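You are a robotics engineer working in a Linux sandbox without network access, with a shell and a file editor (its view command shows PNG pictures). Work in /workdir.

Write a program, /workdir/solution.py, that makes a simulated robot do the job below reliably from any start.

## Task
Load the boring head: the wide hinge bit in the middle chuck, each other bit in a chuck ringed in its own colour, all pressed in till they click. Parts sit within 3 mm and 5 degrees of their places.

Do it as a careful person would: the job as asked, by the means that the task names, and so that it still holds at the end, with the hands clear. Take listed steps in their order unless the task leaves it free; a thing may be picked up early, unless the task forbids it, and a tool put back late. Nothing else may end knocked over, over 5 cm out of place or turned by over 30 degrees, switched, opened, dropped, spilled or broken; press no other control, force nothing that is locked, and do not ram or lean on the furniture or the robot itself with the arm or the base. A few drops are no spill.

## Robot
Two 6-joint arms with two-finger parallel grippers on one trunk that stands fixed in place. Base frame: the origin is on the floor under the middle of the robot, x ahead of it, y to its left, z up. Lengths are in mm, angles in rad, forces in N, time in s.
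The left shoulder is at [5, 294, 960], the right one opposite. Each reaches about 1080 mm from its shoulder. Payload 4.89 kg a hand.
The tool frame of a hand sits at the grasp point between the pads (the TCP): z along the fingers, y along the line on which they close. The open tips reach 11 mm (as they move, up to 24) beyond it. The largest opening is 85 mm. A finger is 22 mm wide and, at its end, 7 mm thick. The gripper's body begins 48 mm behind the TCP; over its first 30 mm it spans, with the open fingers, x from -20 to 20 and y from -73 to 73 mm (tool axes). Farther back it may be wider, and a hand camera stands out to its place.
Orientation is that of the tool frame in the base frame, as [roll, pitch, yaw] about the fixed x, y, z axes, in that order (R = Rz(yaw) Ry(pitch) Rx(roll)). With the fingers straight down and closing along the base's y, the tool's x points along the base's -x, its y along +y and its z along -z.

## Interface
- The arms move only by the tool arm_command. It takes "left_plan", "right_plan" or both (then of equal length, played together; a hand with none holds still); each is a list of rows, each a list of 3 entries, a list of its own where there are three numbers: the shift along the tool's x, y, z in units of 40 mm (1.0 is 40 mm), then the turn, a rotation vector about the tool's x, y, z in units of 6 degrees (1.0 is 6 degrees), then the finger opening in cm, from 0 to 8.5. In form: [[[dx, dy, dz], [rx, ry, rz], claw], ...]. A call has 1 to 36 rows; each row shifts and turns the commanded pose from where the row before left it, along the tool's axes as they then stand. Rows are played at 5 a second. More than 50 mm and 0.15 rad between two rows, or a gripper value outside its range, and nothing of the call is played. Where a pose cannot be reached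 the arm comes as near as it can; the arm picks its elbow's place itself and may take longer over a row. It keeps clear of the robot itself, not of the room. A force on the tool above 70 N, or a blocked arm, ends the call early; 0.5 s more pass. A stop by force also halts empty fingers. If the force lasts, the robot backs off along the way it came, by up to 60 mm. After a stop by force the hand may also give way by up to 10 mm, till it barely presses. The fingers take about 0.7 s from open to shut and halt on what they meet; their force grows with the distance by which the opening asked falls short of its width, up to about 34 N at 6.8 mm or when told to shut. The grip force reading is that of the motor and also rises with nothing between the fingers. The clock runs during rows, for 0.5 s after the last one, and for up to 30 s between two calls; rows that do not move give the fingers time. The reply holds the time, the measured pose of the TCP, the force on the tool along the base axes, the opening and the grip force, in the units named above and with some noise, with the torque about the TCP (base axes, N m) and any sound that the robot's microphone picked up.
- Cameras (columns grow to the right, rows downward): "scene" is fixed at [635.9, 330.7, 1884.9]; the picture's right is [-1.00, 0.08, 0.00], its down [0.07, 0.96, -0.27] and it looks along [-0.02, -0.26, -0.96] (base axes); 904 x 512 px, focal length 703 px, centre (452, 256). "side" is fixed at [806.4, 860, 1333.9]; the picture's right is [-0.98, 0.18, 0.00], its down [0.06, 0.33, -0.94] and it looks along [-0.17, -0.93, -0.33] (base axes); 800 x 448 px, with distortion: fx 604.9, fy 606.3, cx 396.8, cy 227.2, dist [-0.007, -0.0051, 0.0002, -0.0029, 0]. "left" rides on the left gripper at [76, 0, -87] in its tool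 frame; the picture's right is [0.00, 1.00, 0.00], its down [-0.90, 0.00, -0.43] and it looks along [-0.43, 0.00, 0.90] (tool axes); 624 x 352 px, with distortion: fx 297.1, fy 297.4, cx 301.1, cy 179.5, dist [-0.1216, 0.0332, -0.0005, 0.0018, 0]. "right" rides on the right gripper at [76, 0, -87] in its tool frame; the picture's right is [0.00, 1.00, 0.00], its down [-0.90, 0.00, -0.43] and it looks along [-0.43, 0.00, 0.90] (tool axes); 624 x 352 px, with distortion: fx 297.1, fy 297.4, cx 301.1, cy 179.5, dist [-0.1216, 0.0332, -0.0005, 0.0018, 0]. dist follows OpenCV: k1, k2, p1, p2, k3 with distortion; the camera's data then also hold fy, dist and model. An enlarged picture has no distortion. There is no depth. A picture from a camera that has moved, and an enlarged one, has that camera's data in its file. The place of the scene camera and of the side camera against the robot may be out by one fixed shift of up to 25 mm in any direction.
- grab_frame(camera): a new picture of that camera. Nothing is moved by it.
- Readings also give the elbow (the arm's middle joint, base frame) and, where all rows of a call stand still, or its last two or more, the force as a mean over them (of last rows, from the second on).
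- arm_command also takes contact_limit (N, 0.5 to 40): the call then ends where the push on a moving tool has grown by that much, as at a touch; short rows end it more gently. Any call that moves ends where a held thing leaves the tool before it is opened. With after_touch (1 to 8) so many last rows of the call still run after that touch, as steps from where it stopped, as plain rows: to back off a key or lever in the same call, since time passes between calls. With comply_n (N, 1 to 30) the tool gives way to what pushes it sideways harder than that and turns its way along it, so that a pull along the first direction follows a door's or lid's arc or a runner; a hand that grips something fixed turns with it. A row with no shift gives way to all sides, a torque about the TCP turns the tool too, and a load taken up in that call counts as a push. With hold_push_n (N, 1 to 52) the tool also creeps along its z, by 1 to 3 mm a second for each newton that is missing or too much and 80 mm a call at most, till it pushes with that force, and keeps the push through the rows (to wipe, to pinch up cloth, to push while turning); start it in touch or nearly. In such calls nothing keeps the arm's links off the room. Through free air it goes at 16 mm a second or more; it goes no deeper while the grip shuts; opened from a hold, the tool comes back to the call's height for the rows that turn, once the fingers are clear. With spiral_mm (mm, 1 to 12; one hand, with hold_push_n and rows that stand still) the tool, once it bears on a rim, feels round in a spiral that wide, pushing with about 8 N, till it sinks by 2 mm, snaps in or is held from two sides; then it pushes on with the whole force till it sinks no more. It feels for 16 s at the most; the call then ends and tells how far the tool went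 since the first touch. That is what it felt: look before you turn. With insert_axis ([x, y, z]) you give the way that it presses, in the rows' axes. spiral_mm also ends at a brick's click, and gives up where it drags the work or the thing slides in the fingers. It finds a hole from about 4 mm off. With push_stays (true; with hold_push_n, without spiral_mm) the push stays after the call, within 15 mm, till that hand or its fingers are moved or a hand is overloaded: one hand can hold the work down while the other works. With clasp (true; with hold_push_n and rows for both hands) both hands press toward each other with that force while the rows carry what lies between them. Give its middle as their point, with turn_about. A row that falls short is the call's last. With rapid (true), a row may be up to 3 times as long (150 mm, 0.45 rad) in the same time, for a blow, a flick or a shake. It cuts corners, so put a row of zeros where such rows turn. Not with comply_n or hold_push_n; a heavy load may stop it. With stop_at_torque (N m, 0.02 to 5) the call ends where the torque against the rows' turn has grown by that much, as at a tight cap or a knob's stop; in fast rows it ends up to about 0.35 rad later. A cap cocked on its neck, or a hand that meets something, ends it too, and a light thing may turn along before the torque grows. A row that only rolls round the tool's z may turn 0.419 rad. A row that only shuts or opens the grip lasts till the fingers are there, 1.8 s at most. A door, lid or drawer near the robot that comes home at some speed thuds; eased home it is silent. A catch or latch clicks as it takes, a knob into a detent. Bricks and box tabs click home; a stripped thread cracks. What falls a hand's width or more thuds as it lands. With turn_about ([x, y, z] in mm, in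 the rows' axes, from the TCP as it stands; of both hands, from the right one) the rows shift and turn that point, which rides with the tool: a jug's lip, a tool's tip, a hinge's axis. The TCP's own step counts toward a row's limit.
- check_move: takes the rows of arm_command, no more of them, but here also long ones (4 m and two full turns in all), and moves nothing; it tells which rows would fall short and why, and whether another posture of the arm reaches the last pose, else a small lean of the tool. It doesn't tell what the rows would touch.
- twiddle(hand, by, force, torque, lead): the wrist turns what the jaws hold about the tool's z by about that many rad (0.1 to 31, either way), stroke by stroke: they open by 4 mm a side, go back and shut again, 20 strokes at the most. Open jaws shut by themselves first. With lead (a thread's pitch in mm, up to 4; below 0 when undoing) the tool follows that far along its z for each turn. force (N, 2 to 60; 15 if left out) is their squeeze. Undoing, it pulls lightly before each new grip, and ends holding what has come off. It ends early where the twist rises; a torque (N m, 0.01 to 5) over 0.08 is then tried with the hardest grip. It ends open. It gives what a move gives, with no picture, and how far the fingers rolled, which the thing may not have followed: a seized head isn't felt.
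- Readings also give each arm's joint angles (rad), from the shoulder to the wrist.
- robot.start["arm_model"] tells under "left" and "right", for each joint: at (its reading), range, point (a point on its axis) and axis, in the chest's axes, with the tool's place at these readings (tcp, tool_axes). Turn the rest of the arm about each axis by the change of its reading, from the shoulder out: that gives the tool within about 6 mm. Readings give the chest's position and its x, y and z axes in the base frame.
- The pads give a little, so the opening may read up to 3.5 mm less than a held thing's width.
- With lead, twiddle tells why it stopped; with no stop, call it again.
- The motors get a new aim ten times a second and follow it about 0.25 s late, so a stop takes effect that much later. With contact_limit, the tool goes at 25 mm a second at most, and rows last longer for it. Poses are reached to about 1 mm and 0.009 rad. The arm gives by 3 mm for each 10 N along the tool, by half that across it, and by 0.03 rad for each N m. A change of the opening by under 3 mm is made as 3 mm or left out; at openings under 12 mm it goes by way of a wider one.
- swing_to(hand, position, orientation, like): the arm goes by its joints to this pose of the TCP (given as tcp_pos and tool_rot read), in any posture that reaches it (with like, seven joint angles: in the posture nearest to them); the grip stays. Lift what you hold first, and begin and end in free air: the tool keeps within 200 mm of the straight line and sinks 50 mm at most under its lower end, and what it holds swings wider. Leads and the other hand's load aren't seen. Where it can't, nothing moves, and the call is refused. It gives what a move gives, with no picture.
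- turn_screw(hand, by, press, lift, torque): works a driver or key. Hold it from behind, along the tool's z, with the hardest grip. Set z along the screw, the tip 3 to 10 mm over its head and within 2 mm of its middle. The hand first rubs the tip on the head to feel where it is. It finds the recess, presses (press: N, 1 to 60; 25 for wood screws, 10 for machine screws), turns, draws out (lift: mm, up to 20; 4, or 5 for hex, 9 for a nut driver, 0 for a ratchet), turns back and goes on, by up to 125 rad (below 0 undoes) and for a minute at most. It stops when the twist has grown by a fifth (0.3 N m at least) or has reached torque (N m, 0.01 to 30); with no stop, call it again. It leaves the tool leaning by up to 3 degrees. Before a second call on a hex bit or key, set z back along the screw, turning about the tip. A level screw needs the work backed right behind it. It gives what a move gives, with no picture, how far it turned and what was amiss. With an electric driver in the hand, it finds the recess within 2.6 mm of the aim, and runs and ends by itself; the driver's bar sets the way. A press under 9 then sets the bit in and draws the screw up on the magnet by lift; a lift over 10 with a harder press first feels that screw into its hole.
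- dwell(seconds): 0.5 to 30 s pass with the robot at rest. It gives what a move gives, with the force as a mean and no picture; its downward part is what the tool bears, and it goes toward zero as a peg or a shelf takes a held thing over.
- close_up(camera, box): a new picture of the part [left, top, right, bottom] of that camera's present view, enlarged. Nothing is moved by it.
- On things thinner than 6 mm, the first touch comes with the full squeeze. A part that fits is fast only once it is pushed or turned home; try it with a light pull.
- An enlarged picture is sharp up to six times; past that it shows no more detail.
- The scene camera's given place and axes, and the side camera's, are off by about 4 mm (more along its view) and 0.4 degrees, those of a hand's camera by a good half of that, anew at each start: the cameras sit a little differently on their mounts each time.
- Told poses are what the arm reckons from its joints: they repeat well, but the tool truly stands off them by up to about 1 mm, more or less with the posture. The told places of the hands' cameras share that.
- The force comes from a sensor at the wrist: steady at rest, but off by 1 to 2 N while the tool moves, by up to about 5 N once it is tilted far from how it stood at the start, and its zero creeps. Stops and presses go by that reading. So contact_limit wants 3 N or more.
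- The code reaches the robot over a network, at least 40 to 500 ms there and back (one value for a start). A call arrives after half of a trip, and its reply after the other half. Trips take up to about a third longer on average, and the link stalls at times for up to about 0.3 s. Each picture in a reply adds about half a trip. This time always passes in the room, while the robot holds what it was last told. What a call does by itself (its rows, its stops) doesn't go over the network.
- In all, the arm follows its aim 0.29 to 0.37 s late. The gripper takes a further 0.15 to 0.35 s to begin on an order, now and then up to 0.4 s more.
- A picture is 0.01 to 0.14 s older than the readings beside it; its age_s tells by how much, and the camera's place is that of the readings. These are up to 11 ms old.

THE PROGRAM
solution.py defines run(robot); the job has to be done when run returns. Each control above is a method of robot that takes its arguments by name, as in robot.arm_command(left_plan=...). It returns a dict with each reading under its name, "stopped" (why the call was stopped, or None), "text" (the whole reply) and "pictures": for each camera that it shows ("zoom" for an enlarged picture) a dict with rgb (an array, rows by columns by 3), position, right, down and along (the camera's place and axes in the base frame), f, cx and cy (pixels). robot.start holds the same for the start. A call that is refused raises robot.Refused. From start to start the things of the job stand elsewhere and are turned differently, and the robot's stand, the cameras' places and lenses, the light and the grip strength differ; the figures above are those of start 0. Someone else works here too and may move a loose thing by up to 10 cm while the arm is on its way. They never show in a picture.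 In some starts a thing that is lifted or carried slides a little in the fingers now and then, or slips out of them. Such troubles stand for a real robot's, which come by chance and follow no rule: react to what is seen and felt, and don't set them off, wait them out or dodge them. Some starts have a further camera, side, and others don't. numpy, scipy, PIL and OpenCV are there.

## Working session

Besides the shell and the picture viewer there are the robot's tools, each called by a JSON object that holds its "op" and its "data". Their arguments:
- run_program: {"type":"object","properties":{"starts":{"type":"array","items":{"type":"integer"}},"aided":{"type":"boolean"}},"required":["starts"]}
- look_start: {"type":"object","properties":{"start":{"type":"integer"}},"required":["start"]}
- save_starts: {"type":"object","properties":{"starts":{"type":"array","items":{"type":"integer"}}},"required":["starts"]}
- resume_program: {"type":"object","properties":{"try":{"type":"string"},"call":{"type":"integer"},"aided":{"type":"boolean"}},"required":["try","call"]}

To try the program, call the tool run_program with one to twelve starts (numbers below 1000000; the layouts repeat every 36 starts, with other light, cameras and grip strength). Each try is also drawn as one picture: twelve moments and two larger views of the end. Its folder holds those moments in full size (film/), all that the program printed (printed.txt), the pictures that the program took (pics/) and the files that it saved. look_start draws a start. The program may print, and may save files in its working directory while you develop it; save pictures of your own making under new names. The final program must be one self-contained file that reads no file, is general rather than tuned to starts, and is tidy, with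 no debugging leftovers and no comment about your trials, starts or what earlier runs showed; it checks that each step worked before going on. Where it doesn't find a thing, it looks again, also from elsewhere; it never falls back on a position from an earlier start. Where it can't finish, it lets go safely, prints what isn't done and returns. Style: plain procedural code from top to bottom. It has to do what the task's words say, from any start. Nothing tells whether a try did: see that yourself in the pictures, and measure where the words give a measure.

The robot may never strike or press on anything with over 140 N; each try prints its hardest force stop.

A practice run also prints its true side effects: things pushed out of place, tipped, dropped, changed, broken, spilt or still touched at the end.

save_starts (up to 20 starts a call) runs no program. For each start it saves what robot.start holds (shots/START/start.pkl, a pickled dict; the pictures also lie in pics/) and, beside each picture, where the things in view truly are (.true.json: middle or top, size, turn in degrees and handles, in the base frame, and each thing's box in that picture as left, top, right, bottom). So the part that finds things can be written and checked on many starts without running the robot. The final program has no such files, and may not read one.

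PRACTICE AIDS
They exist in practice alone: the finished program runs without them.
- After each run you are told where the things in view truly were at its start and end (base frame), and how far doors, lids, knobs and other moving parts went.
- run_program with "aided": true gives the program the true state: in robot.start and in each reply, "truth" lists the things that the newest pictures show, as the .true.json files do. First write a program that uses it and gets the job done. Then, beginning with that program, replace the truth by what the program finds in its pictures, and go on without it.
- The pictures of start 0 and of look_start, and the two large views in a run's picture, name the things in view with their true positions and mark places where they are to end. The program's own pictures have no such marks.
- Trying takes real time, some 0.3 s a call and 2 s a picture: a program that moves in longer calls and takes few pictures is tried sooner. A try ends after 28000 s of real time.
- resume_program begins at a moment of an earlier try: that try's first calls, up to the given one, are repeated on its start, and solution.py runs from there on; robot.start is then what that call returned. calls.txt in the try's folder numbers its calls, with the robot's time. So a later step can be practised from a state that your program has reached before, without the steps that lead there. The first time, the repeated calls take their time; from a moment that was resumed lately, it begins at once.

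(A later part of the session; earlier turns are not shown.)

```bash
cd /workdir && ls && ls src dev runs && wc -l src/*.py && cat dev/build.sh && cat src/10_head.py
```

```text
__pycache__
dev
pics
runs
shots
solution.py
src
start0
dev:
_all.py
base.py
build.sh
coarse.pkl
e1.py
e2.py
e3.py
e4.py
e5.py
exp.sh
hinge.pkl
lib.py
list.py
list.txt
log.py
m.jpg
m2.jpg
m3.jpg
mont.py
o_ga.png
o_gb.png
o_gb12.png
o_gb30.png
o_gb50.png
p1.png
p2.png
p3_904.png
p3_957.png
p4.png
sheet0.jpg
sheet1.jpg
sheet2.jpg
sheet2.py
sheet3.jpg
sheet4.jpg
sheet5.jpg
t1.py
t10.py
t11.py
t12.py
t13.py
t14.py
t15.py
t2.py
t3.py
t4.py
t5.py
t6.py
t7.py
t8.py
t9.py

runs:
002_start1
004_start0
005_start0
006_start0
007_start0
008_start1
009_start1
010_start1
010_start2
010_start3
010_start4
011_start3
012_start3
013_start2
013_start3

src:
10_head.py
20_plan.py
30_vision.py
35_fit.py
50_move.py
60_job.py
  185 src/10_head.py
  164 src/20_plan.py
  126 src/30_vision.py
  241 src/35_fit.py
  149 src/50_move.py
  341 src/60_job.py
 1206 total
#!/bin/bash
cd /workdir; cat src/*.py > solution.py; [ "$1" = final ] || cat dev/log.py >> solution.py; python3 -m py_compile solution.py && wc -l solution.py
"""Load the boring head: the hinge bit in the middle chuck, each dowel bit in a chuck of its colour.

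Lengths are in mm, angles in rad unless they pass through np.radians. A pose is (position, rotation
matrix). A bit has a kind, a foot (the end of its shank) and an axis (the way from there to its tip).
The head and the rack are each (middle of the top, heading of the row).
"""
from types import SimpleNamespace

import cv2
import numpy as np
from scipy import ndimage
from scipy.spatial.transform import Rotation

UP = np.array([0.0, 0.0, 1.0])
HANDS = ("left", "right")

# The parts. A bit is a stack of rods (from, to, radius); its profile is (distance from the foot, radius).
BENCH_GUESS = 900.0
CHUCKS, CHUCK_PITCH, CHUCK_HEIGHT = 7, 32.0, 87.0
SLOTS, SLOT_PITCH, RACK_HEIGHT = 7, 46.0, 30.0
SHANK, BORE = 20.0, 5.0
DOWEL_RODS = [(0, 20, 5), (20, 40, 9), (40, 79, 4)]
HINGE_RODS = [(0, 20, 5), (20, 40, 9), (40, 66, 5), (66, 78, 17.5)]
RODS = {"red": DOWEL_RODS, "black": DOWEL_RODS, "hinge": HINGE_RODS}
STEM = [(0, 0), (0, 4), (1, 5), (20, 5), (20, 8), (21, 9), (38.5, 9), (40, 7.5)]
DOWEL = np.array(STEM + [(40, 3.5), (75, 3.5), (76, 4.2), (78, 4.2), (79, 3), (79, 0)])
HINGE = np.array(STEM + [(40, 5), (66, 5), (66, 16.5), (67, 17.5), (77, 17.5), (78, 16.5), (78, 0)])
SHAPE = {"red": DOWEL, "black": DOWEL, "hinge": HINGE}

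# The arms: TCP to wrist centre, the wrist's link, its sideways offset, the stretched arm, the last joint.
WRIST, WRIST_LINK, WRIST_OFFSET, STRETCH, ROLL_LIMIT = 241.9, 100.0, 134.0, 813.0, 3.0

# Edges are sought at these distances across an expected outline; a bit counts as seen if this share of it finds one.
LEAST_SHARE = 0.42
EDGE_STEP = 0.125
EDGE_OFFSETS = np.arange(-112, 113) * EDGE_STEP


# ---------------------------------------------------------------- geometry

def length(v):
    return np.linalg.norm(v, axis=-1)


def unit(v):
    return v / np.maximum(length(v), 1e-9)[..., None]


def level(angle):
    """The level unit vector with this heading."""
    return np.stack([np.cos(angle), np.sin(angle), np.zeros_like(angle, float)], -1)


def heading_of(v):
    return np.arctan2(v[..., 1], v[..., 0])


def turn(vector):
    return Rotation.from_rotvec(vector).as_matrix()


def turn_onto(start, end):
    """The least turn that takes one unit vector onto another."""
    normal = np.cross(start, end)
    return turn(unit(normal) * np.arctan2(length(normal), start @ end))


def row_of(middle, heading, count, pitch):
    return middle + np.outer((np.arange(count) - (count - 1) / 2) * pitch, level(heading))


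def tip_reach(opening):
    """How far the finger tips stand beyond the TCP at this opening."""
    return np.sqrt(57.15 ** 2 - (opening / 2 - 5.5) ** 2) - 32.75


def radius_at(kind, along):
    return np.interp(along, *SHAPE[kind].T, left=0, right=0)


def make_bit(kind, foot, axis):
    return SimpleNamespace(kind=kind, foot=foot, axis=axis)


def stands(bit):
    return bit.axis[2] > 0.7


def ends_of(bit):
    return bit.foot + np.outer((0, 78), bit.axis)


def lying_bit(kind, middle, heading, bench):
    """A bit at rest on the bench, its collar's shoulder over this middle."""
    slope, rise = (np.radians(10.7), 4.7) if kind == "hinge" else (0.0, 9.0)
    axis = level(heading) * np.cos(slope) + UP * np.sin(slope)
    return make_bit(kind, np.r_[(middle - 40 * axis)[:2], bench + rise], axis)


# ---------------------------------------------------------------- solids: (middle, axes, half size, round)

def block(top, heading, *size):
    return top - size[2] / 2 * UP, turn(heading * UP), np.array(size) / 2, False


def rod(foot, axis, start, end, radius):
    return foot + (start + end) / 2 * axis, turn_onto(UP, axis), np.array([radius, radius, (end - start) / 2]), True


def bit_solids(bits):
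    return [rod(bit.foot, bit.axis, *part) for bit in bits for part in RODS[bit.kind]]


def fixture_solids(head, rack):
    middle, heading = head
    solids = [block(middle - (CHUCK_HEIGHT + 1) * UP, heading, 3000, 3000, 300),
              block(middle - 79 * UP, heading, 320, 48, 50), block(middle - 32 * UP, heading, 240, 52, 90)]
    solids += [block(end - 29 * UP, heading, 16, 60, 90) for end in row_of(middle, heading, 2, 250)]
    solids += [rod(chuck, UP, -60, 0, 11.5) for chuck in row_of(*head, CHUCKS, CHUCK_PITCH)]
    return solids + ([block(*rack, 330, 50, 60)] if rack else [])


def clearance(balls, radii, solids, cap=15.0):
    """For each set of balls: the least gap to the solids, up to the cap."""
    middles, radii = balls.reshape(-1, 3), np.broadcast_to(radii, balls.shape[:-1]).ravel()
    gaps, bottoms = np.full(len(middles), cap), middles[:, 2] - radii - cap
    for middle, axes, half, is_round in solids:
        extent = np.abs(axes) @ half
        near = np.flatnonzero(bottoms < middle[2] + extent[2])
        near = near[np.abs(middles[near, 0] - middle[0]) < extent[0] + radii[near] + cap]
        out = np.abs((middles[near] - middle) @ axes)
        if is_round:
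            out[:, 0], out[:, 1] = length(out[:, :2]), -1e3
        out -= half
        gaps[near] = np.minimum(gaps[near], length(np.maximum(out, 0)) + np.minimum(out.max(1), 0) - radii[near])
    return gaps.reshape(balls.shape[:-1]).min(-1)


# ---------------------------------------------------------------- the arms

def posture(job, hand, positions, ways):
    """For a tool that points these ways: its x at zero roll, the wrist's joints, and the reach to spare."""
    side = 1 if hand == "right" else -1
    centres = positions - WRIST * ways
    spans = centres - job.bases[hand]
    normals = level(heading_of(spans) + np.pi / 2 - side * np.arcsin(np.minimum(WRIST_OFFSET / length(spans[:, :2]), 1)))
    backs = unit(np.cross(normals, ways))
    second = centres + WRIST_LINK * backs
    first = second - side * WRIST_OFFSET * normals
    spare = np.minimum(STRETCH - length(first - job.bases[hand]), 400 * (0.93 - np.abs((ways * normals).sum(-1))))
    return backs, np.stack([first, second], 1), spare


def roll_of(backs, axes):
    return np.arctan2((np.cross(backs, axes[..., 0]) * axes[..., 2]).sum(-1), (backs * axes[..., 0]).sum(-1))


def reach_to_spare(job, hand, positions, axes):
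    """Roughly how many mm each pose is short of the limits of the arm."""
    backs, _, spare = posture(job, hand, positions, axes[..., 2])
    return np.minimum(spare, 150 * (ROLL_LIMIT - np.abs(roll_of(backs, axes))))


def hand_balls(opening):
    """Balls (x, y, z, radius) in the tool frame that outline the fingers, body, camera and wrist."""
    tip, face = tip_reach(opening), opening / 2
    half = [(x, face + out, tip - back, 0) for back in (0, 3, 7, 13, 19, 25, 31, 37)
            for x in np.linspace(-1, 1, 5) * (11 if back else 8.5) for out in (0, 13 if back > 6 else 7.5)]
    half += [(x, face + out, tip - back, 0) for x in (-15, -5, 5, 15) for out, back in ((20, 38), (34, 42), (34, 55))]
    half += [(x, 12 + part * (face - 2), part * (tip + 12) - 52, 2) for x in (-18, 0, 18) for part in (0, 0.5, 1)]
    half += [(0, 18, -68, 22), (0, 38, -68, 22), (0, min(face + 24, 56), -62, 20)]
    body = [(0, 0, z, 48) for z in range(-115, -300, -35)] + [(-42, 0, -103, 27), (79, 0, -100, 30), (55, 0, -118, 20)]
    return np.vstack([half, np.array(half) * (1, -1, 1, 1), body])


def held_balls(held):
    """Balls that enclose a bit given in the tool frame."""
    return np.array([np.r_[held.foot + along * held.axis, radius] for start, end, radius in RODS[held.kind]
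                     for along in np.linspace(start + 4, end - 4, 4)])


def hand_clearance(job, hand, positions, axes, balls, solids):
    joints = posture(job, hand, positions, axes[..., 2])[1]
    placed = positions[:, None] + balls[:, :3] @ axes.transpose(0, 2, 1)
    return clearance(np.concatenate([placed, joints], 1), np.r_[balls[:, 3], 65, 65], solids)
```

```bash
cd /workdir && cat src/20_plan.py
```

```text
# ---------------------------------------------------------------- planning

def make_grip(kind, station, slant, depth, flipped=False):
    """The bit in the tool frame, with the point at this station that deep between the pads.

    The slant is the angle between the fingers and the way to the foot. Unless the grip is flipped,
    the hand's camera is on the side of the foot.
    """
    width = 2 * next(radius for _, end, radius in RODS[kind] if station < end)
    axis = np.array([np.sin(np.radians(slant)) * (1 if flipped else -1), 0, -np.cos(np.radians(slant))])
    held = make_bit(kind, (tip_reach(width) - depth) * UP - station * axis, axis)
    return SimpleNamespace(held=held, width=width, slant=slant)


def loading_grips(bit):
    """Grips to load a bit by: the hinge bit's disc, or a flute with the pads just over the collar."""
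    if bit.kind == "hinge":
        return [make_grip("hinge", 72, slant, 10) for slant in range(20, 80, 10)]
    depth, slants = (10, range(30, 70, 10)) if stands(bit) else (5, (55, 65, 75))
    return [make_grip(bit.kind, 42 + (depth, 10) @ level(np.radians(slant))[:2], slant, depth) for slant in slants]


def shifting_grips(bit):
    """Grips to move a lying bit by: the collar, and for the hinge bit the disc's rim or its two faces."""
    stations = ((72, 10), (36, 6)) if bit.kind == "hinge" else ((30, 5),)
    grips = [make_grip(bit.kind, station, slant, depth, flipped) for station, depth in stations
             for slant in (55, 70, 85, 100, 115) for flipped in (False, True)]
    if bit.kind == "hinge":
        grips += [SimpleNamespace(held=make_bit("hinge", (aside, 0, tip_reach(12) + 7.5) - 72 * axis, axis), width=12, slant=90)
                  for axis in (level(np.pi / 2), level(-np.pi / 2)) for aside in (0, -5, 5)]
    return grips


def poses_holding(held, bit):
    """The poses of the tool, all round the bit's axis, in which the held bit is at this bit's place."""
    axes = turn(np.radians(np.arange(0, 360, 5.0))[:, None] * bit.axis) @ turn_onto(held.axis, bit.axis)
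    return bit.foot - axes @ held.foot, axes


def merit(job, hand, positions, axes, opening, solids, rise):
    """How good each pose is to come to, to open the fingers in and to rise from; -inf where it will not do."""
    spare = np.minimum(*(reach_to_spare(job, hand, positions + up * UP, axes) for up in (0, rise)))
    tilts = np.arccos(np.clip(-axes[:, 2, 2], -1, 1))
    rolls = roll_of(posture(job, hand, positions, axes[..., 2])[0], axes)
    merits = -30 / (np.maximum(spare, 0) + 8) - 0.3 * np.abs(rolls) - 2 * np.abs(axes[:, 2, 1]) - 2.5 * tilts ** 2
    merits[(spare < 0) | (tilts > np.radians(78))] = -np.inf
    gaps, balls = np.full(len(merits), np.inf), hand_balls(opening)
    for back in (0, 12, 30, 60, 95):
        fit = np.flatnonzero((merits > -np.inf) & (gaps > 1.5))
        backed = positions[fit] - back * axes[fit, :, 2]
        gaps[fit] = np.minimum(gaps[fit], hand_clearance(job, hand, backed, axes[fit], balls, solids))
    return np.where(gaps > 1.5, merits - 14 / np.maximum(gaps, 1), -np.inf)


def best_hold(job, hand, grip, bit, solids, rise):
    """The best way to have the fingers in this grip round a bit at this place."""
    positions, axes = poses_holding(grip.held, bit)
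    options = []
    for play in (14, 8):
        merits = merit(job, hand, positions, axes, grip.width + play, solids, rise) - 14 / play
        best = merits.argmax()
        options.append(SimpleNamespace(merit=merits[best], pose=(positions[best], axes[best]), opening=grip.width + play))
    return max(options, key=lambda option: option.merit)


def known_solids(job, but=None):
    bits = [bit for bit in [*job.loose, *job.placed.values()] if bit is not but]
    return fixture_solids(job.head, job.rack) + bit_solids(bits) if job.head else []


def seat_of(job, kind, chuck):
    return make_bit(kind, row_of(*job.head, CHUCKS, CHUCK_PITCH)[chuck] - SHANK * UP, UP)


def loading_options(job, bit, chuck):
    """The hands and grips that can seat this bit, each with its merit."""
    seat = seat_of(job, bit.kind, chuck)
    solids = known_solids(job, bit)
    options = [(hand, grip, best_hold(job, hand, grip, seat, solids, 45).merit - 0.7 * (hand != job.hand))
               for hand in HANDS for grip in loading_grips(bit)]
    return [option for option in options if option[2] > -np.inf]


def plan_loading(job, bit, options, solids):
    """The best of these hands and grips to take the bit with, or None."""
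    plans = []
    for hand, grip, seating in options:
        pick = best_hold(job, hand, grip, bit, solids, 35)
        plans.append(SimpleNamespace(merit=pick.merit + seating, hand=hand, grip=grip, pick=pick))
    return max((plan for plan in plans if plan.merit > -np.inf), key=lambda plan: plan.merit, default=None)


def plan_shifting(job, bit, options, targets):
    """How to lay a bit down at one of the targets, at best one that it can be loaded from; or None."""
    solids = known_solids(job, bit)
    picks = [(hand, grip, best_hold(job, hand, grip, bit, solids, 25)) for hand in HANDS for grip in shifting_grips(bit)]
    picks = sorted((pick for pick in picks if pick[2].merit > -np.inf), key=lambda pick: -pick[2].merit)[:12]
    plans = []
    for target in targets:
        loading = plan_loading(job, target, options, solids)
        # Where no target allows loading, one with the disc turned toward the robot is a step on the way.
        worth = loading.merit if loading else -50 - 10 * target.axis @ unit(target.foot * (1, 1, 0))
        plans.append(SimpleNamespace(merit=worth - length(target.foot - bit.foot) / 150, target=target))
    best = None
    for plan in sorted(plans, key=lambda plan: -plan.merit):
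        for hand, grip, pick in picks:
            if best is None or plan.merit + pick.merit - 1.5 > best.merit:
                place = best_hold(job, hand, grip, plan.target, solids, 25)
                total = plan.merit + pick.merit + place.merit
                if total > (best.merit if best else -np.inf):
                    best = SimpleNamespace(merit=total, hand=hand, grip=grip, pick=pick, place=place, target=plan.target)
    return best


def line(start, goal, step):
    """Poses from one to another, at most a row apart."""
    twist = Rotation.from_matrix(goal[1] @ start[1].T).as_rotvec()
    count = int(max(length(goal[0] - start[0]) / step, length(twist) / 0.1)) + 1
    return [(start[0] + part * (goal[0] - start[0]), turn(part * twist) @ start[1])
            for part in np.arange(1, count + 1) / count]


def sweep(job, hand, start, goal):
    """Poses from one to another that lead the wrist straight and keep its last joint within its range."""
    positions, axes = np.array([start[0], goal[0]]), np.array([start[1], goal[1]])
    rolls = roll_of(posture(job, hand, positions, axes[..., 2])[0], axes)
    part = np.linspace(0, 1, 400)[:, None]
    ways = (1 - part) * axes[0, :, 2] + part * axes[1, :, 2]
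    places = (1 - part) * positions[0] + part * positions[1] + WRIST * (unit(ways) - ways) * (1, 1, 0)
    ways, roll = unit(ways), (1 - part) * rolls[0] + part * rolls[1]
    backs = posture(job, hand, places, ways)[0]
    sides = np.cos(roll) * backs + np.sin(roll) * np.cross(ways, backs)
    frames = np.stack([sides, np.cross(ways, sides), ways], -1)
    turns = Rotation.from_matrix(frames[1:] @ frames[:-1].transpose(0, 2, 1)).magnitude()
    rows = np.r_[0, np.cumsum(np.maximum(length(np.diff(places, axis=0)) / 30, turns / 0.11))]
    marks = np.searchsorted(rows, np.linspace(0, rows[-1], int(rows[-1]) + 2)[1:]).clip(0, len(rows) - 1)
    return list(zip(places[marks], frames[marks]))


def route(job, hand, start, goal, balls, solids):
    """The lowest way between two poses that keeps well clear of the solids, or None."""
    best, best_gap = None, -np.inf
    low, high = sorted((start[0][2], goal[0][2]))
    ends = hand_clearance(job, hand, *map(np.array, zip(start, goal)), balls, solids).min()
    for height in np.arange(low, high + 150, 15.0):
        for backing, pulling in ((0, 0), (0.5, 0), (1, 0), (0, 0.6), (0.3, 1.2)):
            first, last = ((p + max(height - p[2], 0) * (UP + (pulling * unit(job.bases[hand] - p) - backing * axes[:, 2]) * (1, 1, 0)), axes)
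                           for p, axes in (start, goal))
            legs = [line(start, first, 25), sweep(job, hand, first, last), line(last, goal, 20)]
            path = [pose for leg in legs for pose in leg + leg[-1:]]
            fine = [pose for pair in zip([start] + path, path) for pose in line(*pair, 7)]
            positions, axes = map(np.array, zip(*fine))
            if reach_to_spare(job, hand, positions, axes).min() < -4:
                continue
            gaps = hand_clearance(job, hand, positions, axes, balls, solids)
            room = np.minimum(length(positions - start[0]), length(positions - goal[0]))
            gap = np.min(gaps - np.minimum(10, min(ends, 6) - 1 + room / 6))
            if gap > best_gap:
                best, best_gap = path, gap
            if best_gap > 0:
                return best
    return best if best_gap > -5 else None
```

```bash
cd /workdir && cat src/30_vision.py src/35_fit.py
```

```text
# ---------------------------------------------------------------- pictures

def project(pic, points):
    """Pixel places of points; those behind the camera land far outside the picture."""
    d = np.asarray(points, float) - pic["position"]
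    depth = np.maximum(d @ pic["along"], 1e-3)
    x, y = np.clip(d @ pic["right"] / depth, -1.6, 1.6), np.clip(d @ pic["down"] / depth, -1.6, 1.6)
    if "dist" in pic:
        k1, k2, p1, p2, k3 = pic["dist"]
        r2 = x * x + y * y
        k = 1 + r2 * (k1 + r2 * (k2 + r2 * k3))
        x, y = (x * k + 2 * p1 * x * y + p2 * (r2 + 2 * x * x),
                y * k + 2 * p2 * x * y + p1 * (r2 + 2 * y * y))
    return np.stack([x * pic["f"] + pic["cx"] - 0.5, y * pic.get("fy", pic["f"]) + pic["cy"] - 0.5], -1)


def in_picture(pic, pixels, border=1):
    return ((pixels >= border) & (pixels < np.array(pic["rgb"].shape[1::-1]) - 1 - border)).all(-1)


def sample(image, pixels):
    pixels = np.asarray(pixels, np.float32)
    return cv2.remap(image, pixels[..., 0], pixels[..., 1], cv2.INTER_LINEAR, borderMode=cv2.BORDER_REPLICATE)


def pixels_per_mm(pic, point):
    return pic["f"] / np.linalg.norm(point - pic["position"])


def grid(middle, half, z):
    """The points of a level square at 1 mm steps; the first index runs along x."""
    steps = np.arange(-half, half + 1.0)
    return np.stack(np.broadcast_arrays(middle[0] + steps[:, None], middle[1] + steps[None, :], z), -1)


def top_view(pic, points):
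    """The picture's colours at the points of a grid, and which of these it shows."""
    middle = points[len(points) // 2, len(points) // 2]
    image = cv2.GaussianBlur(pic["rgb"].astype(np.float32), (0, 0), max(0.3, 0.4 * pixels_per_mm(pic, middle)))
    pixels = project(pic, points)
    return sample(image, pixels), in_picture(pic, pixels)


def disc(radius):
    steps = np.arange(-int(radius), int(radius) + 1)
    return (np.hypot(steps[:, None], steps[None, :]) <= radius).astype(np.uint8)


def disc_mean(image, radius):
    return cv2.filter2D(image.astype(np.float32), -1, disc(radius) / disc(radius).sum())


def shifted(image, offset):
    """The image read at this offset from each of its places."""
    matrix = np.float32([[1, 0, -offset[1]], [0, 1, -offset[0]]])
    return cv2.warpAffine(image, matrix, image.shape[::-1], flags=cv2.INTER_NEAREST)


def ring_values(image, radius):
    return np.array([shifted(image, radius * level(a)) for a in np.radians(np.arange(0, 360, 30))])


def ramp(values, zero, one):
    return np.clip((values - zero) / (one - zero), 0, 1)


def redness(rgb):
    return (rgb[..., 0] - rgb[..., 1:].max(-1)) / (rgb[..., 0] + 25)


def wood_level(rgb, shown):
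    """The brightness of the bench's wood in the green channel."""
    wood = shown & (rgb[..., 0] > 1.12 * rgb[..., 2]) & (redness(rgb) < 0.25)
    return float(np.percentile(rgb[..., 1][wood], 70)) if wood.sum() > 200 else 200.0


def dimness(rgb, wood):
    """1 on red or black paint and in holes, 0 on wood."""
    return ramp(rgb[..., 1] / wood, 0.58, 0.33).astype(np.float32)


def best_row(response, points, count, pitch):
    """Score, middle and heading of the row of evenly spaced peaks in a response over a grid."""
    response = cv2.GaussianBlur(cv2.dilate(response.astype(np.float32), disc(2)), (0, 0), 1.2)
    best = (-np.inf, None, None)
    for heading in np.radians(np.arange(-90, 90, 1.0)):
        total = sum(shifted(response, p) for p in row_of(np.zeros(3), heading, count, pitch)) / count
        place = np.unravel_index(total.argmax(), total.shape)
        if total[place] > best[0]:
            best = (float(total[place]), points[place], heading)
    return best


def search_head(pic, middle, half, bench):
    """The row of dark bores in their bright chuck faces."""
    points = grid(middle, half, bench + CHUCK_HEIGHT)
    rgb, shown = top_view(pic, points)
    light = np.log(rgb.max(-1) + 12)
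    response = np.sort(ring_values(disc_mean(light, 1), 7.5), 0)[1] - disc_mean(light, 3)
    return best_row(np.clip(response, 0, 0.7) / 0.7 * shown, points, CHUCKS, CHUCK_PITCH)


def slot_responses(pic, middle, half, bench):
    """Over a grid on the rack's top: how like a standing bit and how like an empty hole, and how red."""
    top = bench + RACK_HEIGHT
    points = grid(middle, half, top)
    rgb, shown = top_view(pic, points)
    wood = wood_level(rgb, shown)
    dim = dimness(rgb, wood)
    bit, red = 0, 0
    for rise, radius in ((2, 6), (10, 7), (18, 6), (30, 1), (42, 1)):
        layer = top_view(pic, points + rise * UP)[0]
        bit = bit + disc_mean(dimness(layer, wood), radius) * (0.27 if radius > 1 else 0.095)
        red = red + disc_mean(redness(layer), radius) * (radius > 1) / 3
    bit = bit - 1.2 * np.maximum(ring_values(dim, 13).mean(0) - 0.12, 0)
    light = np.log(rgb[..., 1] + 12)
    hole = (np.sort(ring_values(light, 8.5), 0)[2] - disc_mean(light, 3)) / 0.7
    return points, np.clip(bit, 0, 1) * shown, np.clip(hole, 0, 1) * shown, red


def search_rack(pic, middle, half, bench):
    """The rack's row of slots, each with a standing bit or an empty hole."""
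    points, bit, hole, _ = slot_responses(pic, middle, half, bench)
    return best_row(np.maximum(bit, hole), points, SLOTS, SLOT_PITCH)


def hidden_from(eye, points, solids):
    """Which points of a grid these solids hide from this eye."""
    hidden, z = np.zeros(points.shape[:2], np.uint8), points[0, 0, 2]
    for middle, axes, half, is_round in solids:
        rim = level(np.radians(np.arange(0, 360, 45.0))) if is_round else np.sign(level(np.radians([45, 135, 225, 315])))
        corners = middle + (np.vstack([rim + UP, rim - UP]) * half) @ axes.T
        if z < corners[:, 2].max() < eye[2] - 10:
            shadow = eye + (corners - eye) * ((eye[2] - z) / (eye[2] - np.maximum(corners[:, 2:], z)))
            cv2.fillConvexPoly(hidden, cv2.convexHull(np.round(shadow - points[0, 0])[:, 1::-1].astype(np.int32)), 1)
    return hidden > 0


def search_lying(pic, kind, points, solids, count):
    """The likeliest places of a bit lying on the bench under this grid, as (score, bit)."""
    bench = points[0, 0, 2]
    model = lying_bit(kind, np.zeros(3), 0.0, bench)
    # Each part: stations along the bit, what it is made of, offsets across it, and its weight.
    parts = [((5, 14), "shank", (0,), 0.75), ((25, 30, 35), "paint", (-4, 4), 1.0), ((46, 53, 60), "paint", (0,), 1.5),
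             ((72,), "disc", (-12, -6, 0, 6, 12), 1.0) if kind == "hinge" else ((67, 72), "paint", (0,), 1.0)]
    probes = []
    for stations, stuff, offsets, weight in parts:
        layer = points + (model.foot[2] + np.mean(stations) * model.axis[2] - bench) * UP
        rgb, shown = top_view(pic, layer)
        shown &= ~hidden_from(pic["position"], layer, solids)
        wood = wood_level(rgb, shown)
        dim, dark = dimness(rgb, wood), dimness(rgb, 0.7 * wood)
        warmth = (rgb[..., 0] - rgb[..., 2]) / (rgb.max(-1) + 25)
        plain, grey = ramp(warmth, -0.35, -0.2), ramp(warmth, 0.22, 0.1)
        red = ramp(redness(rgb), 0.25, 0.45)
        likeness = {"paint": red if kind == "red" else dark * (1 - red), "shank": grey * (1 - dark),
                    "disc": np.maximum(dim, grey)}[stuff]
        inside = disc_mean(np.where(shown, likeness * plain, 0.5), 2)
        outside = disc_mean(np.where(shown, plain * (1 - np.maximum(dark, grey * (0.3 + 0.7 * dim))), 0.7), 2)
        for along in stations:
            probes += [(inside, along, across, weight) for across in offsets]
            probes += [(outside, along, side * (radius_at(kind, along) + 5), 0.75) for side in (-1, 1)]
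        if stuff != "paint":
            probes.append((outside, -6 if stuff == "shank" else 91, 0, 1.0))
    total = sum(probe[3] for probe in probes)
    found = []
    for heading in np.radians(np.arange(0, 360, 6.0)):
        ahead, left = level(heading), level(heading + np.pi / 2)
        score = sum(weight / total * shifted(image, (along - 40) * ahead + across * left)
                    for image, along, across, weight in probes)
        place = np.unravel_index(score.argmax(), score.shape)
        found.append((float(score[place]), lying_bit(kind, points[place], heading, bench)))
    best = []
    for score, bit in sorted(found, key=lambda entry: -entry[0]):
        if all(length(bit.foot - other.foot) > 25 for _, other in best):
            best.append((score, bit))
    return best[:count]


def free_places(pic, bit, head, solids):
    """Places for a bit to lie on bare bench, a few for each heading."""
    bench, half = head[0][2] - CHUCK_HEIGHT, 300
    points = grid((head[0] + bit.foot) / 2, half, bench)
    rgb, shown = top_view(pic, points)
    wood, warmth = wood_level(rgb, shown), (rgb[..., 0] - rgb[..., 2]) / (rgb.max(-1) + 25)
    usual = np.median(warmth[shown & (np.abs(rgb[..., 1] / wood - 1) < 0.15)])
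    bare = shown & (rgb[..., 1] > 0.55 * wood) & (np.abs(warmth - usual) < 0.04 + 0.45 * usual) & (redness(rgb) < 0.2)
    bare &= ~hidden_from(pic["position"], points, solids)
    patches, _ = ndimage.label(ndimage.binary_opening(bare, disc(5)))
    room = ndimage.distance_transform_edt(patches == np.bincount(patches[patches > 0], minlength=1).argmax())
    room = np.float32(room * (patches > 0))
    far = np.float32(length(points - bit.foot) / 25 + np.maximum(length(points[..., :2]) - 820, 0) / 12)
    places = []
    for heading in np.radians(np.arange(0, 360, 20.0)):
        ahead, left = level(heading), level(heading + np.pi / 2)
        least = np.min([shifted(room, along * ahead + across * left) for along, across in
                        ((-40, 0), (-25, 0), (-10, -10), (-10, 10), (10, 0), (32, 0), (32, -20), (32, 20))], 0)
        score = np.where(least > 9, np.minimum(least, 20) - far, -np.inf)
        for _ in range(2):
            place = np.unravel_index(score.argmax(), score.shape)
            if score[place] > -np.inf:
                places.append(lying_bit(bit.kind, points[place], heading, bench))
            score[length(points - points[place]) < 60] = -np.inf
    return places


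# ---------------------------------------------------------------- fitting outlines to edges

def bit_outline(kind, foot, axis, eye):
    """Points and tangents of the outline that a bit shows to this eye."""
    profile = SHAPE[kind]
    sight = eye - foot
    toward = unit(sight - (sight @ axis) * axis)
    aside = np.cross(axis, toward)
    points, tangents = [], []
    for (start, radius), (end, _) in zip(profile, profile[1:]):
        if end - start > 1.9:
            lean = np.arccos(min(radius / max(sight @ toward, 1e-6), 1.0))
            for side in (-1, 1):
                along = np.arange(start + 1, end - 0.5, 1.0 if radius > 4 else 2.5)[:, None]
                points.append(foot + along * axis + radius * (np.cos(lean) * toward + side * np.sin(lean) * aside))
                tangents.append(np.broadcast_to(side * axis, points[-1].shape))
    steps = np.diff(profile, axis=0)
    for (along, radius), before, after in zip(profile[1:], steps, steps[1:]):
        angles = np.linspace(0, 2 * np.pi, int(6 * radius), endpoint=False)[:, None]
        out = np.cos(angles) * toward + np.sin(angles) * aside
        rim = foot + along * axis + radius * out
        faces = [((eye - rim) * (step[0] * out - step[1] * axis)).sum(-1) > 0 for step in (before, after)]
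        points.append(rim[faces[0] != faces[1]])
        tangents.append((np.cross(axis, out) * np.where(faces[0], -1, 1)[:, None])[faces[0] != faces[1]])
    points, tangents = np.concatenate(points), np.concatenate(tangents)
    rays = points[:, None] + unit(eye - points)[:, None] * np.arange(1.0, 70.0, 1.5)[:, None] - foot
    along = rays @ axis
    free = (np.linalg.norm(rays - along[..., None] * axis, axis=-1) > radius_at(kind, along) - 0.2).all(1)
    return points[free], tangents[free]


def circles(middles, radius):
    """Points and tangents of level circles."""
    angles = np.radians(np.arange(0, 360, 15.0))
    return ((middles[:, None] + radius * level(angles)).reshape(-1, 3),
            np.tile(level(angles + np.pi / 2), (len(middles), 1)))


def edge_profiles(pic, points, tangents, motions):
    """For each outline point in view: the edges across it, and how far each motion moves it across."""
    pixels = project(pic, points)
    keep = in_picture(pic, pixels, 3)
    points, tangents, pixels, motions = points[keep], tangents[keep], pixels[keep], motions[:, keep]
    if not keep.any():
        return np.zeros((0, len(EDGE_OFFSETS))), np.zeros((0, len(motions)))
    scale = pixels_per_mm(pic, points.mean(0))
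    ahead = unit(project(pic, points + 0.1 * tangents) - pixels)
    across = ahead[:, ::-1] * (1, -1)
    moves = ((project(pic, points + 0.01 * motions) - pixels) * across).sum(-1).T * 100 / scale
    image = cv2.GaussianBlur(pic["rgb"].astype(np.float32), (0, 0), max(0.6, 0.15 * scale))
    line = pixels[:, None] + across[:, None] * (EDGE_OFFSETS * scale)[:, None]
    colours = sum(sample(image, line + ahead[:, None] * step * scale) for step in (-1.0, -0.5, 0.0, 0.5, 1.0)) / 5
    slopes = ndimage.gaussian_filter1d(colours, 0.2 / EDGE_STEP, axis=1, order=1) / EDGE_STEP
    peaks = length(slopes) == ndimage.maximum_filter1d(length(slopes), 5, axis=1)
    slope = length(slopes / np.sqrt(colours + 4)) * max(0.5, 1.75 / scale)
    return peaks * slope ** 2 / (slope ** 2 + 1.5 ** 2), moves


def fit_outline(pic, outline, origin, axes, twists, shrinking=0.5):
    """Move a pose so that its outline lies on the edges in a picture.

    outline(origin, axes) gives points and tangents. Each twist (shift, turn about the origin) is a
    way in which the pose may be off, and how far; blur may also shrink the outline all round.
    Returns the pose and the share of the outline that found an edge.
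    """
    rng = np.random.default_rng(0)
    twists = np.array(twists, float).reshape(-1, 6)
    count = len(twists) + 1
    done, share = np.zeros(count), 0.0
    for spread, widths in ((0.55, (1.6, 1.2, 0.9, 0.6)), (0.15, (0.7, 0.5, 0.35)), (0.05, (0.35, 0.25, 0.25, 0.25))):
        points, tangents = outline(origin, axes)
        motions = twists[:, None, :3] + np.cross(twists[:, None, 3:], points - origin)
        edges, moves = edge_profiles(pic, points, tangents, motions)
        if len(edges) < 40:
            return origin, axes, 0.0
        moves = np.c_[moves, np.full(len(moves), shrinking)]
        best, cover = np.zeros(count), np.eye(count) * spread ** 2
        for width in widths:
            taps = np.arange(-int(3 * width / EDGE_STEP), int(3 * width / EDGE_STEP) + 1)
            near = np.max([np.roll(edges, tap, 1) * np.exp(-0.5 * (tap * EDGE_STEP / width) ** 2) for tap in taps], 0)
            tries = np.vstack([best, rng.multivariate_normal(best, cover, 4000 if spread > 0.5 else 1000)])
            cells = np.clip(np.round((tries @ moves.T + done[-1] * shrinking) / EDGE_STEP).astype(int) + len(EDGE_OFFSETS) // 2,
                            0, len(EDGE_OFFSETS) - 1)
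            shares = near[np.arange(len(near)), cells].mean(1)
            order = np.argsort(0.03 * ((tries + done) ** 2).sum(1) - shares)
            best, share = tries[order[0]], shares[order[0]]
            cover = 2 * np.cov(tries[order[:40]].T) + np.eye(count) * 1e-5
        done += best
        origin, axes = origin + best[:-1] @ twists[:, :3], turn(best[:-1] @ twists[:, 3:]) @ axes
    return origin, axes, float(share)


def shift(vector):
    return np.r_[vector, 0, 0, 0]


def swing(axis, degrees):
    return np.r_[0, 0, 0, np.radians(degrees) * axis]


def unhidden(points, tangents, eye, solids):
    rays = points[:, None] + unit(eye - points)[:, None] * np.arange(1.0, 130.0, 4.0)[:, None]
    free = clearance(rays, 0, solids, 1.0) > -0.5
    return points[free], tangents[free]


def fit_bit(pic, bit, twists, solids, pivot=40.0):
    """Fit a bit, turning it about a point this far along it. Returns the bit and the fit's share."""
    def outline(origin, way):
        return unhidden(*bit_outline(bit.kind, origin - pivot * way, way, pic["position"]), pic["position"], solids)
    origin, axis, share = fit_outline(pic, outline, bit.foot + pivot * bit.axis, bit.axis, twists)
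    return make_bit(bit.kind, origin - pivot * axis, axis), share


def fit_lying(pic, bit, solids):
    twists = [shift(5 * level(0.0)), shift(5 * level(np.pi / 2)), shift(2.5 * UP),
              swing(UP, 6.5), swing(unit(np.cross(UP, bit.axis)), 4)]
    return fit_bit(pic, bit, twists, solids)


def fit_head(pic, head, reach):
    """Fit the row of bores. Returns the head and the fit's share."""
    def outline(middle, way):
        return circles(row_of(middle, heading_of(way), CHUCKS, CHUCK_PITCH), BORE)
    twists = [shift(reach * way) for way in np.eye(3)] + [swing(UP, reach / 3)]
    middle, way, share = fit_outline(pic, outline, head[0], level(head[1]), twists)
    return (middle, heading_of(way)), share


def fit_rack(pic, rack, filled):
    """Fit the row of slots, each with a standing bit or an empty hole. Returns the rack and the fit's share."""
    def outline(middle, way):
        parts = [bit_outline("red", slot - SHANK * UP, UP, pic["position"]) if full else circles(slot[None], BORE)
                 for slot, full in zip(row_of(middle, heading_of(way), SLOTS, SLOT_PITCH), filled)]
        points, tangents = (np.concatenate(part) for part in zip(*parts))
        return points[points[:, 2] > middle[2] - 0.1], tangents[points[:, 2] > middle[2] - 0.1]
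    twists = [shift(4 * level(0.0)), shift(4 * level(np.pi / 2)), swing(UP, 2)]
    middle, way, share = fit_outline(pic, outline, rack[0], level(rack[1]), twists)
    return (middle, heading_of(way)), share


def fit_fingers(pic, pose, opening):
    """Fit the edges of the two pads. Returns where the picture puts the TCP, and the fit's share."""
    tip, points, tangents = tip_reach(opening), [], []
    for y in (-opening / 2, opening / 2):
        points += [(x, y, tip) for x in np.arange(-7, 7.5)] + [(-11, y, tip - back) for back in np.arange(5, 20)]
        points += [(8.4, y + np.sign(y) * out, tip) for out in np.arange(2, 7, 0.5)]
        tangents += [(1, 0, 0)] * 15 + [(0, 0, 1)] * 15 + [(0, 1, 0)] * 10

    def outline(origin, axes):
        return origin + np.array(points) @ axes.T, np.array(tangents) @ axes.T
    position, _, share = fit_outline(pic, outline, *pose, [shift(5 * way) for way in np.eye(3)], shrinking=0)
    return position, share


def paint_round(pic, middle, radius, rises):
    """The colour of an upright ring, on the side that faces the camera."""
    facing = heading_of(pic["position"] - middle) + np.radians(np.arange(-80, 81, 10.0))
    ring = middle + radius * level(facing) + np.array(rises)[:, None, None] * UP
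    return "red" if np.mean(redness(sample(np.float32(pic["rgb"]), project(pic, ring))) > 0.25) > 0.3 else "black"
```

```bash
cd /workdir && cat src/50_move.py
```

```text
# ---------------------------------------------------------------- moving

def pose_of(job, hand):
    return np.array(job.now[hand + "_tcp_pos"]), Rotation.from_euler("xyz", job.now[hand + "_tool_rot"]).as_matrix()


def raised(pose, rise):
    return pose[0] + rise * UP, pose[1]


def backed(pose, back):
    return pose[0] - back * pose[1][:, 2], pose[1]


def in_room(held, pose):
    return make_bit(held.kind, pose[0] + pose[1] @ held.foot, pose[1] @ held.axis)


def in_tool(bit, pose):
    return make_bit(bit.kind, pose[1].T @ (bit.foot - pose[0]), pose[1].T @ bit.axis)


def play(job, poses, rest=1, **options):
    """Move the working hand through these poses, a row for each, and let it rest for some more rows."""
    rows, (position, axes) = [], pose_of(job, job.hand)
    for next_position, next_axes in poses:
        rows.append((axes.T @ (next_position - position) / 40,
                     np.degrees(Rotation.from_matrix(axes.T @ next_axes).as_rotvec()) / 6))
        position, axes = next_position, next_axes
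    rows += [(np.zeros(3), np.zeros(3))] * rest
    plan = [[step.tolist(), twist.tolist(), job.openings[job.hand] / 10] for step, twist in rows]
    for first in range(0, len(plan), 36):
        job.now = job.robot.arm_command(**{job.hand + "_plan": plan[first:first + 36]}, **options)
        job.clicked = job.clicked or "snap" in job.now["text"]
        if job.now["stopped"]:
            break
    return job.now["stopped"]


def glide(job, goal, step, **options):
    return play(job, line(pose_of(job, job.hand), goal, step), **options)


def set_fingers(job, opening):
    job.openings[job.hand] = float(opening)
    play(job, [], rest=4)


def finger_gap(job):
    return job.now[job.hand + "_gripper_width"]


def check_grip(job):
    if job.grip and finger_gap(job) < 3:
        job.grip = None
        raise RuntimeError("the bit is not in the fingers")


def force_on(job):
    return np.array(job.now[job.hand + "_force"])


def zero_force(job):
    play(job, [], rest=3)
    job.idle_force = force_on(job)


def bear_down(job, lowest, firmest):
    """Lower the hand in short steps, giving way sideways, till a click, this height or this force; then ease off."""
    aim = pose_of(job, job.hand)[0]
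    for _ in range(20):
        position, axes = pose_of(job, job.hand)
        push = force_on(job) - job.idle_force
        if job.clicked or push[2] > firmest or position[2] < lowest + 1:
            break
        step = 0.3 * np.clip(push, -5, 5) * (1, 1, 0) - min(3.5, position[2] - lowest) * UP
        stopped = play(job, [(position + step, axes)], rest=3)
        aim = pose_of(job, job.hand)[0] if stopped else aim + step
        check_grip(job)
    position, axes = pose_of(job, job.hand)
    glide(job, (2 * position - aim, axes), 6)


def travel(job, goal):
    """Take the working hand, with what it holds, to a pose by a way that is clear of the known things."""
    balls = np.vstack([hand_balls(finger_gap(job)), hand_balls(job.openings[job.hand] or finger_gap(job))]
                      + ([held_balls(job.grip.held)] if job.grip else []))
    for _ in range(2):
        path = route(job, job.hand, pose_of(job, job.hand), goal, balls, known_solids(job))
        if path is None:
            raise RuntimeError("no clear way for the hand")
        stopped = play(job, path, rest=0)
        check_grip(job)
        if stopped:
            raise RuntimeError("the hand was stopped on its way: " + stopped)
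        if length(pose_of(job, job.hand)[0] - goal[0]) < 5:
            return
    raise RuntimeError("the hand did not get where it was sent")


def park(job):
    if length(pose_of(job, job.hand)[0] - job.homes[job.hand][0]) > 10:
        travel(job, job.homes[job.hand])


def use_hand(job, hand):
    if hand != job.hand:
        park(job)
        job.hand = hand


# ---------------------------------------------------------------- looking

def moved_camera(pic, position, axes):
    return dict(pic, position=position + axes @ pic["position"],
                **{name: axes @ pic[name] for name in ("right", "down", "along")})


def look(job, camera, points=None, margin=0.0):
    """A new picture, with the camera's place put right: the whole view, or enlarged round some points."""
    view, offset = job.cameras[camera], job.offsets[camera]
    if camera in HANDS:
        pose = pose_of(job, camera)
        view, offset = moved_camera(view, *pose), pose[1] @ offset
    if points is None:
        pic = job.robot.grab_frame(camera=camera)["pictures"][camera]
    else:
        size = np.array(view["rgb"].shape[1::-1])
        pixels = project(view, points[:, None] - offset + margin * np.vstack([np.eye(3), -np.eye(3)])).reshape(-1, 2)
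        half = size * np.clip((np.ptp(pixels, axis=0) / size).max() / 2, 1 / 11, 0.49)
        centre = np.clip((pixels.min(0) + pixels.max(0)) / 2, half, size - half)
        box = np.round(np.r_[centre - half, centre + half]).astype(int).tolist()
        pic = job.robot.close_up(camera=camera, box=box)["pictures"]["zoom"]
    return dict(pic, position=pic["position"] + offset)


def viewpoints(job, hand, point, distance):
    """Poses from which a hand's camera sees a point from above, the best first and each from elsewhere."""
    poses = [poses_holding(make_bit("red", np.array([-10.0, 0, distance]), make_grip("red", 50, slant, 0).held.axis),
                           make_bit("red", point, UP)) for slant in (5, 15, 30, 45)]
    positions, axes = (np.concatenate(part) for part in zip(*poses))
    merits = merit(job, hand, positions, axes, 85, known_solids(job), 20)
    chosen = []
    for index in np.argsort(-merits):
        if merits[index] > -np.inf and all(length(positions[index] - other[0]) > 70 for other in chosen):
            chosen.append((positions[index], axes[index]))
    return chosen[:3]
```

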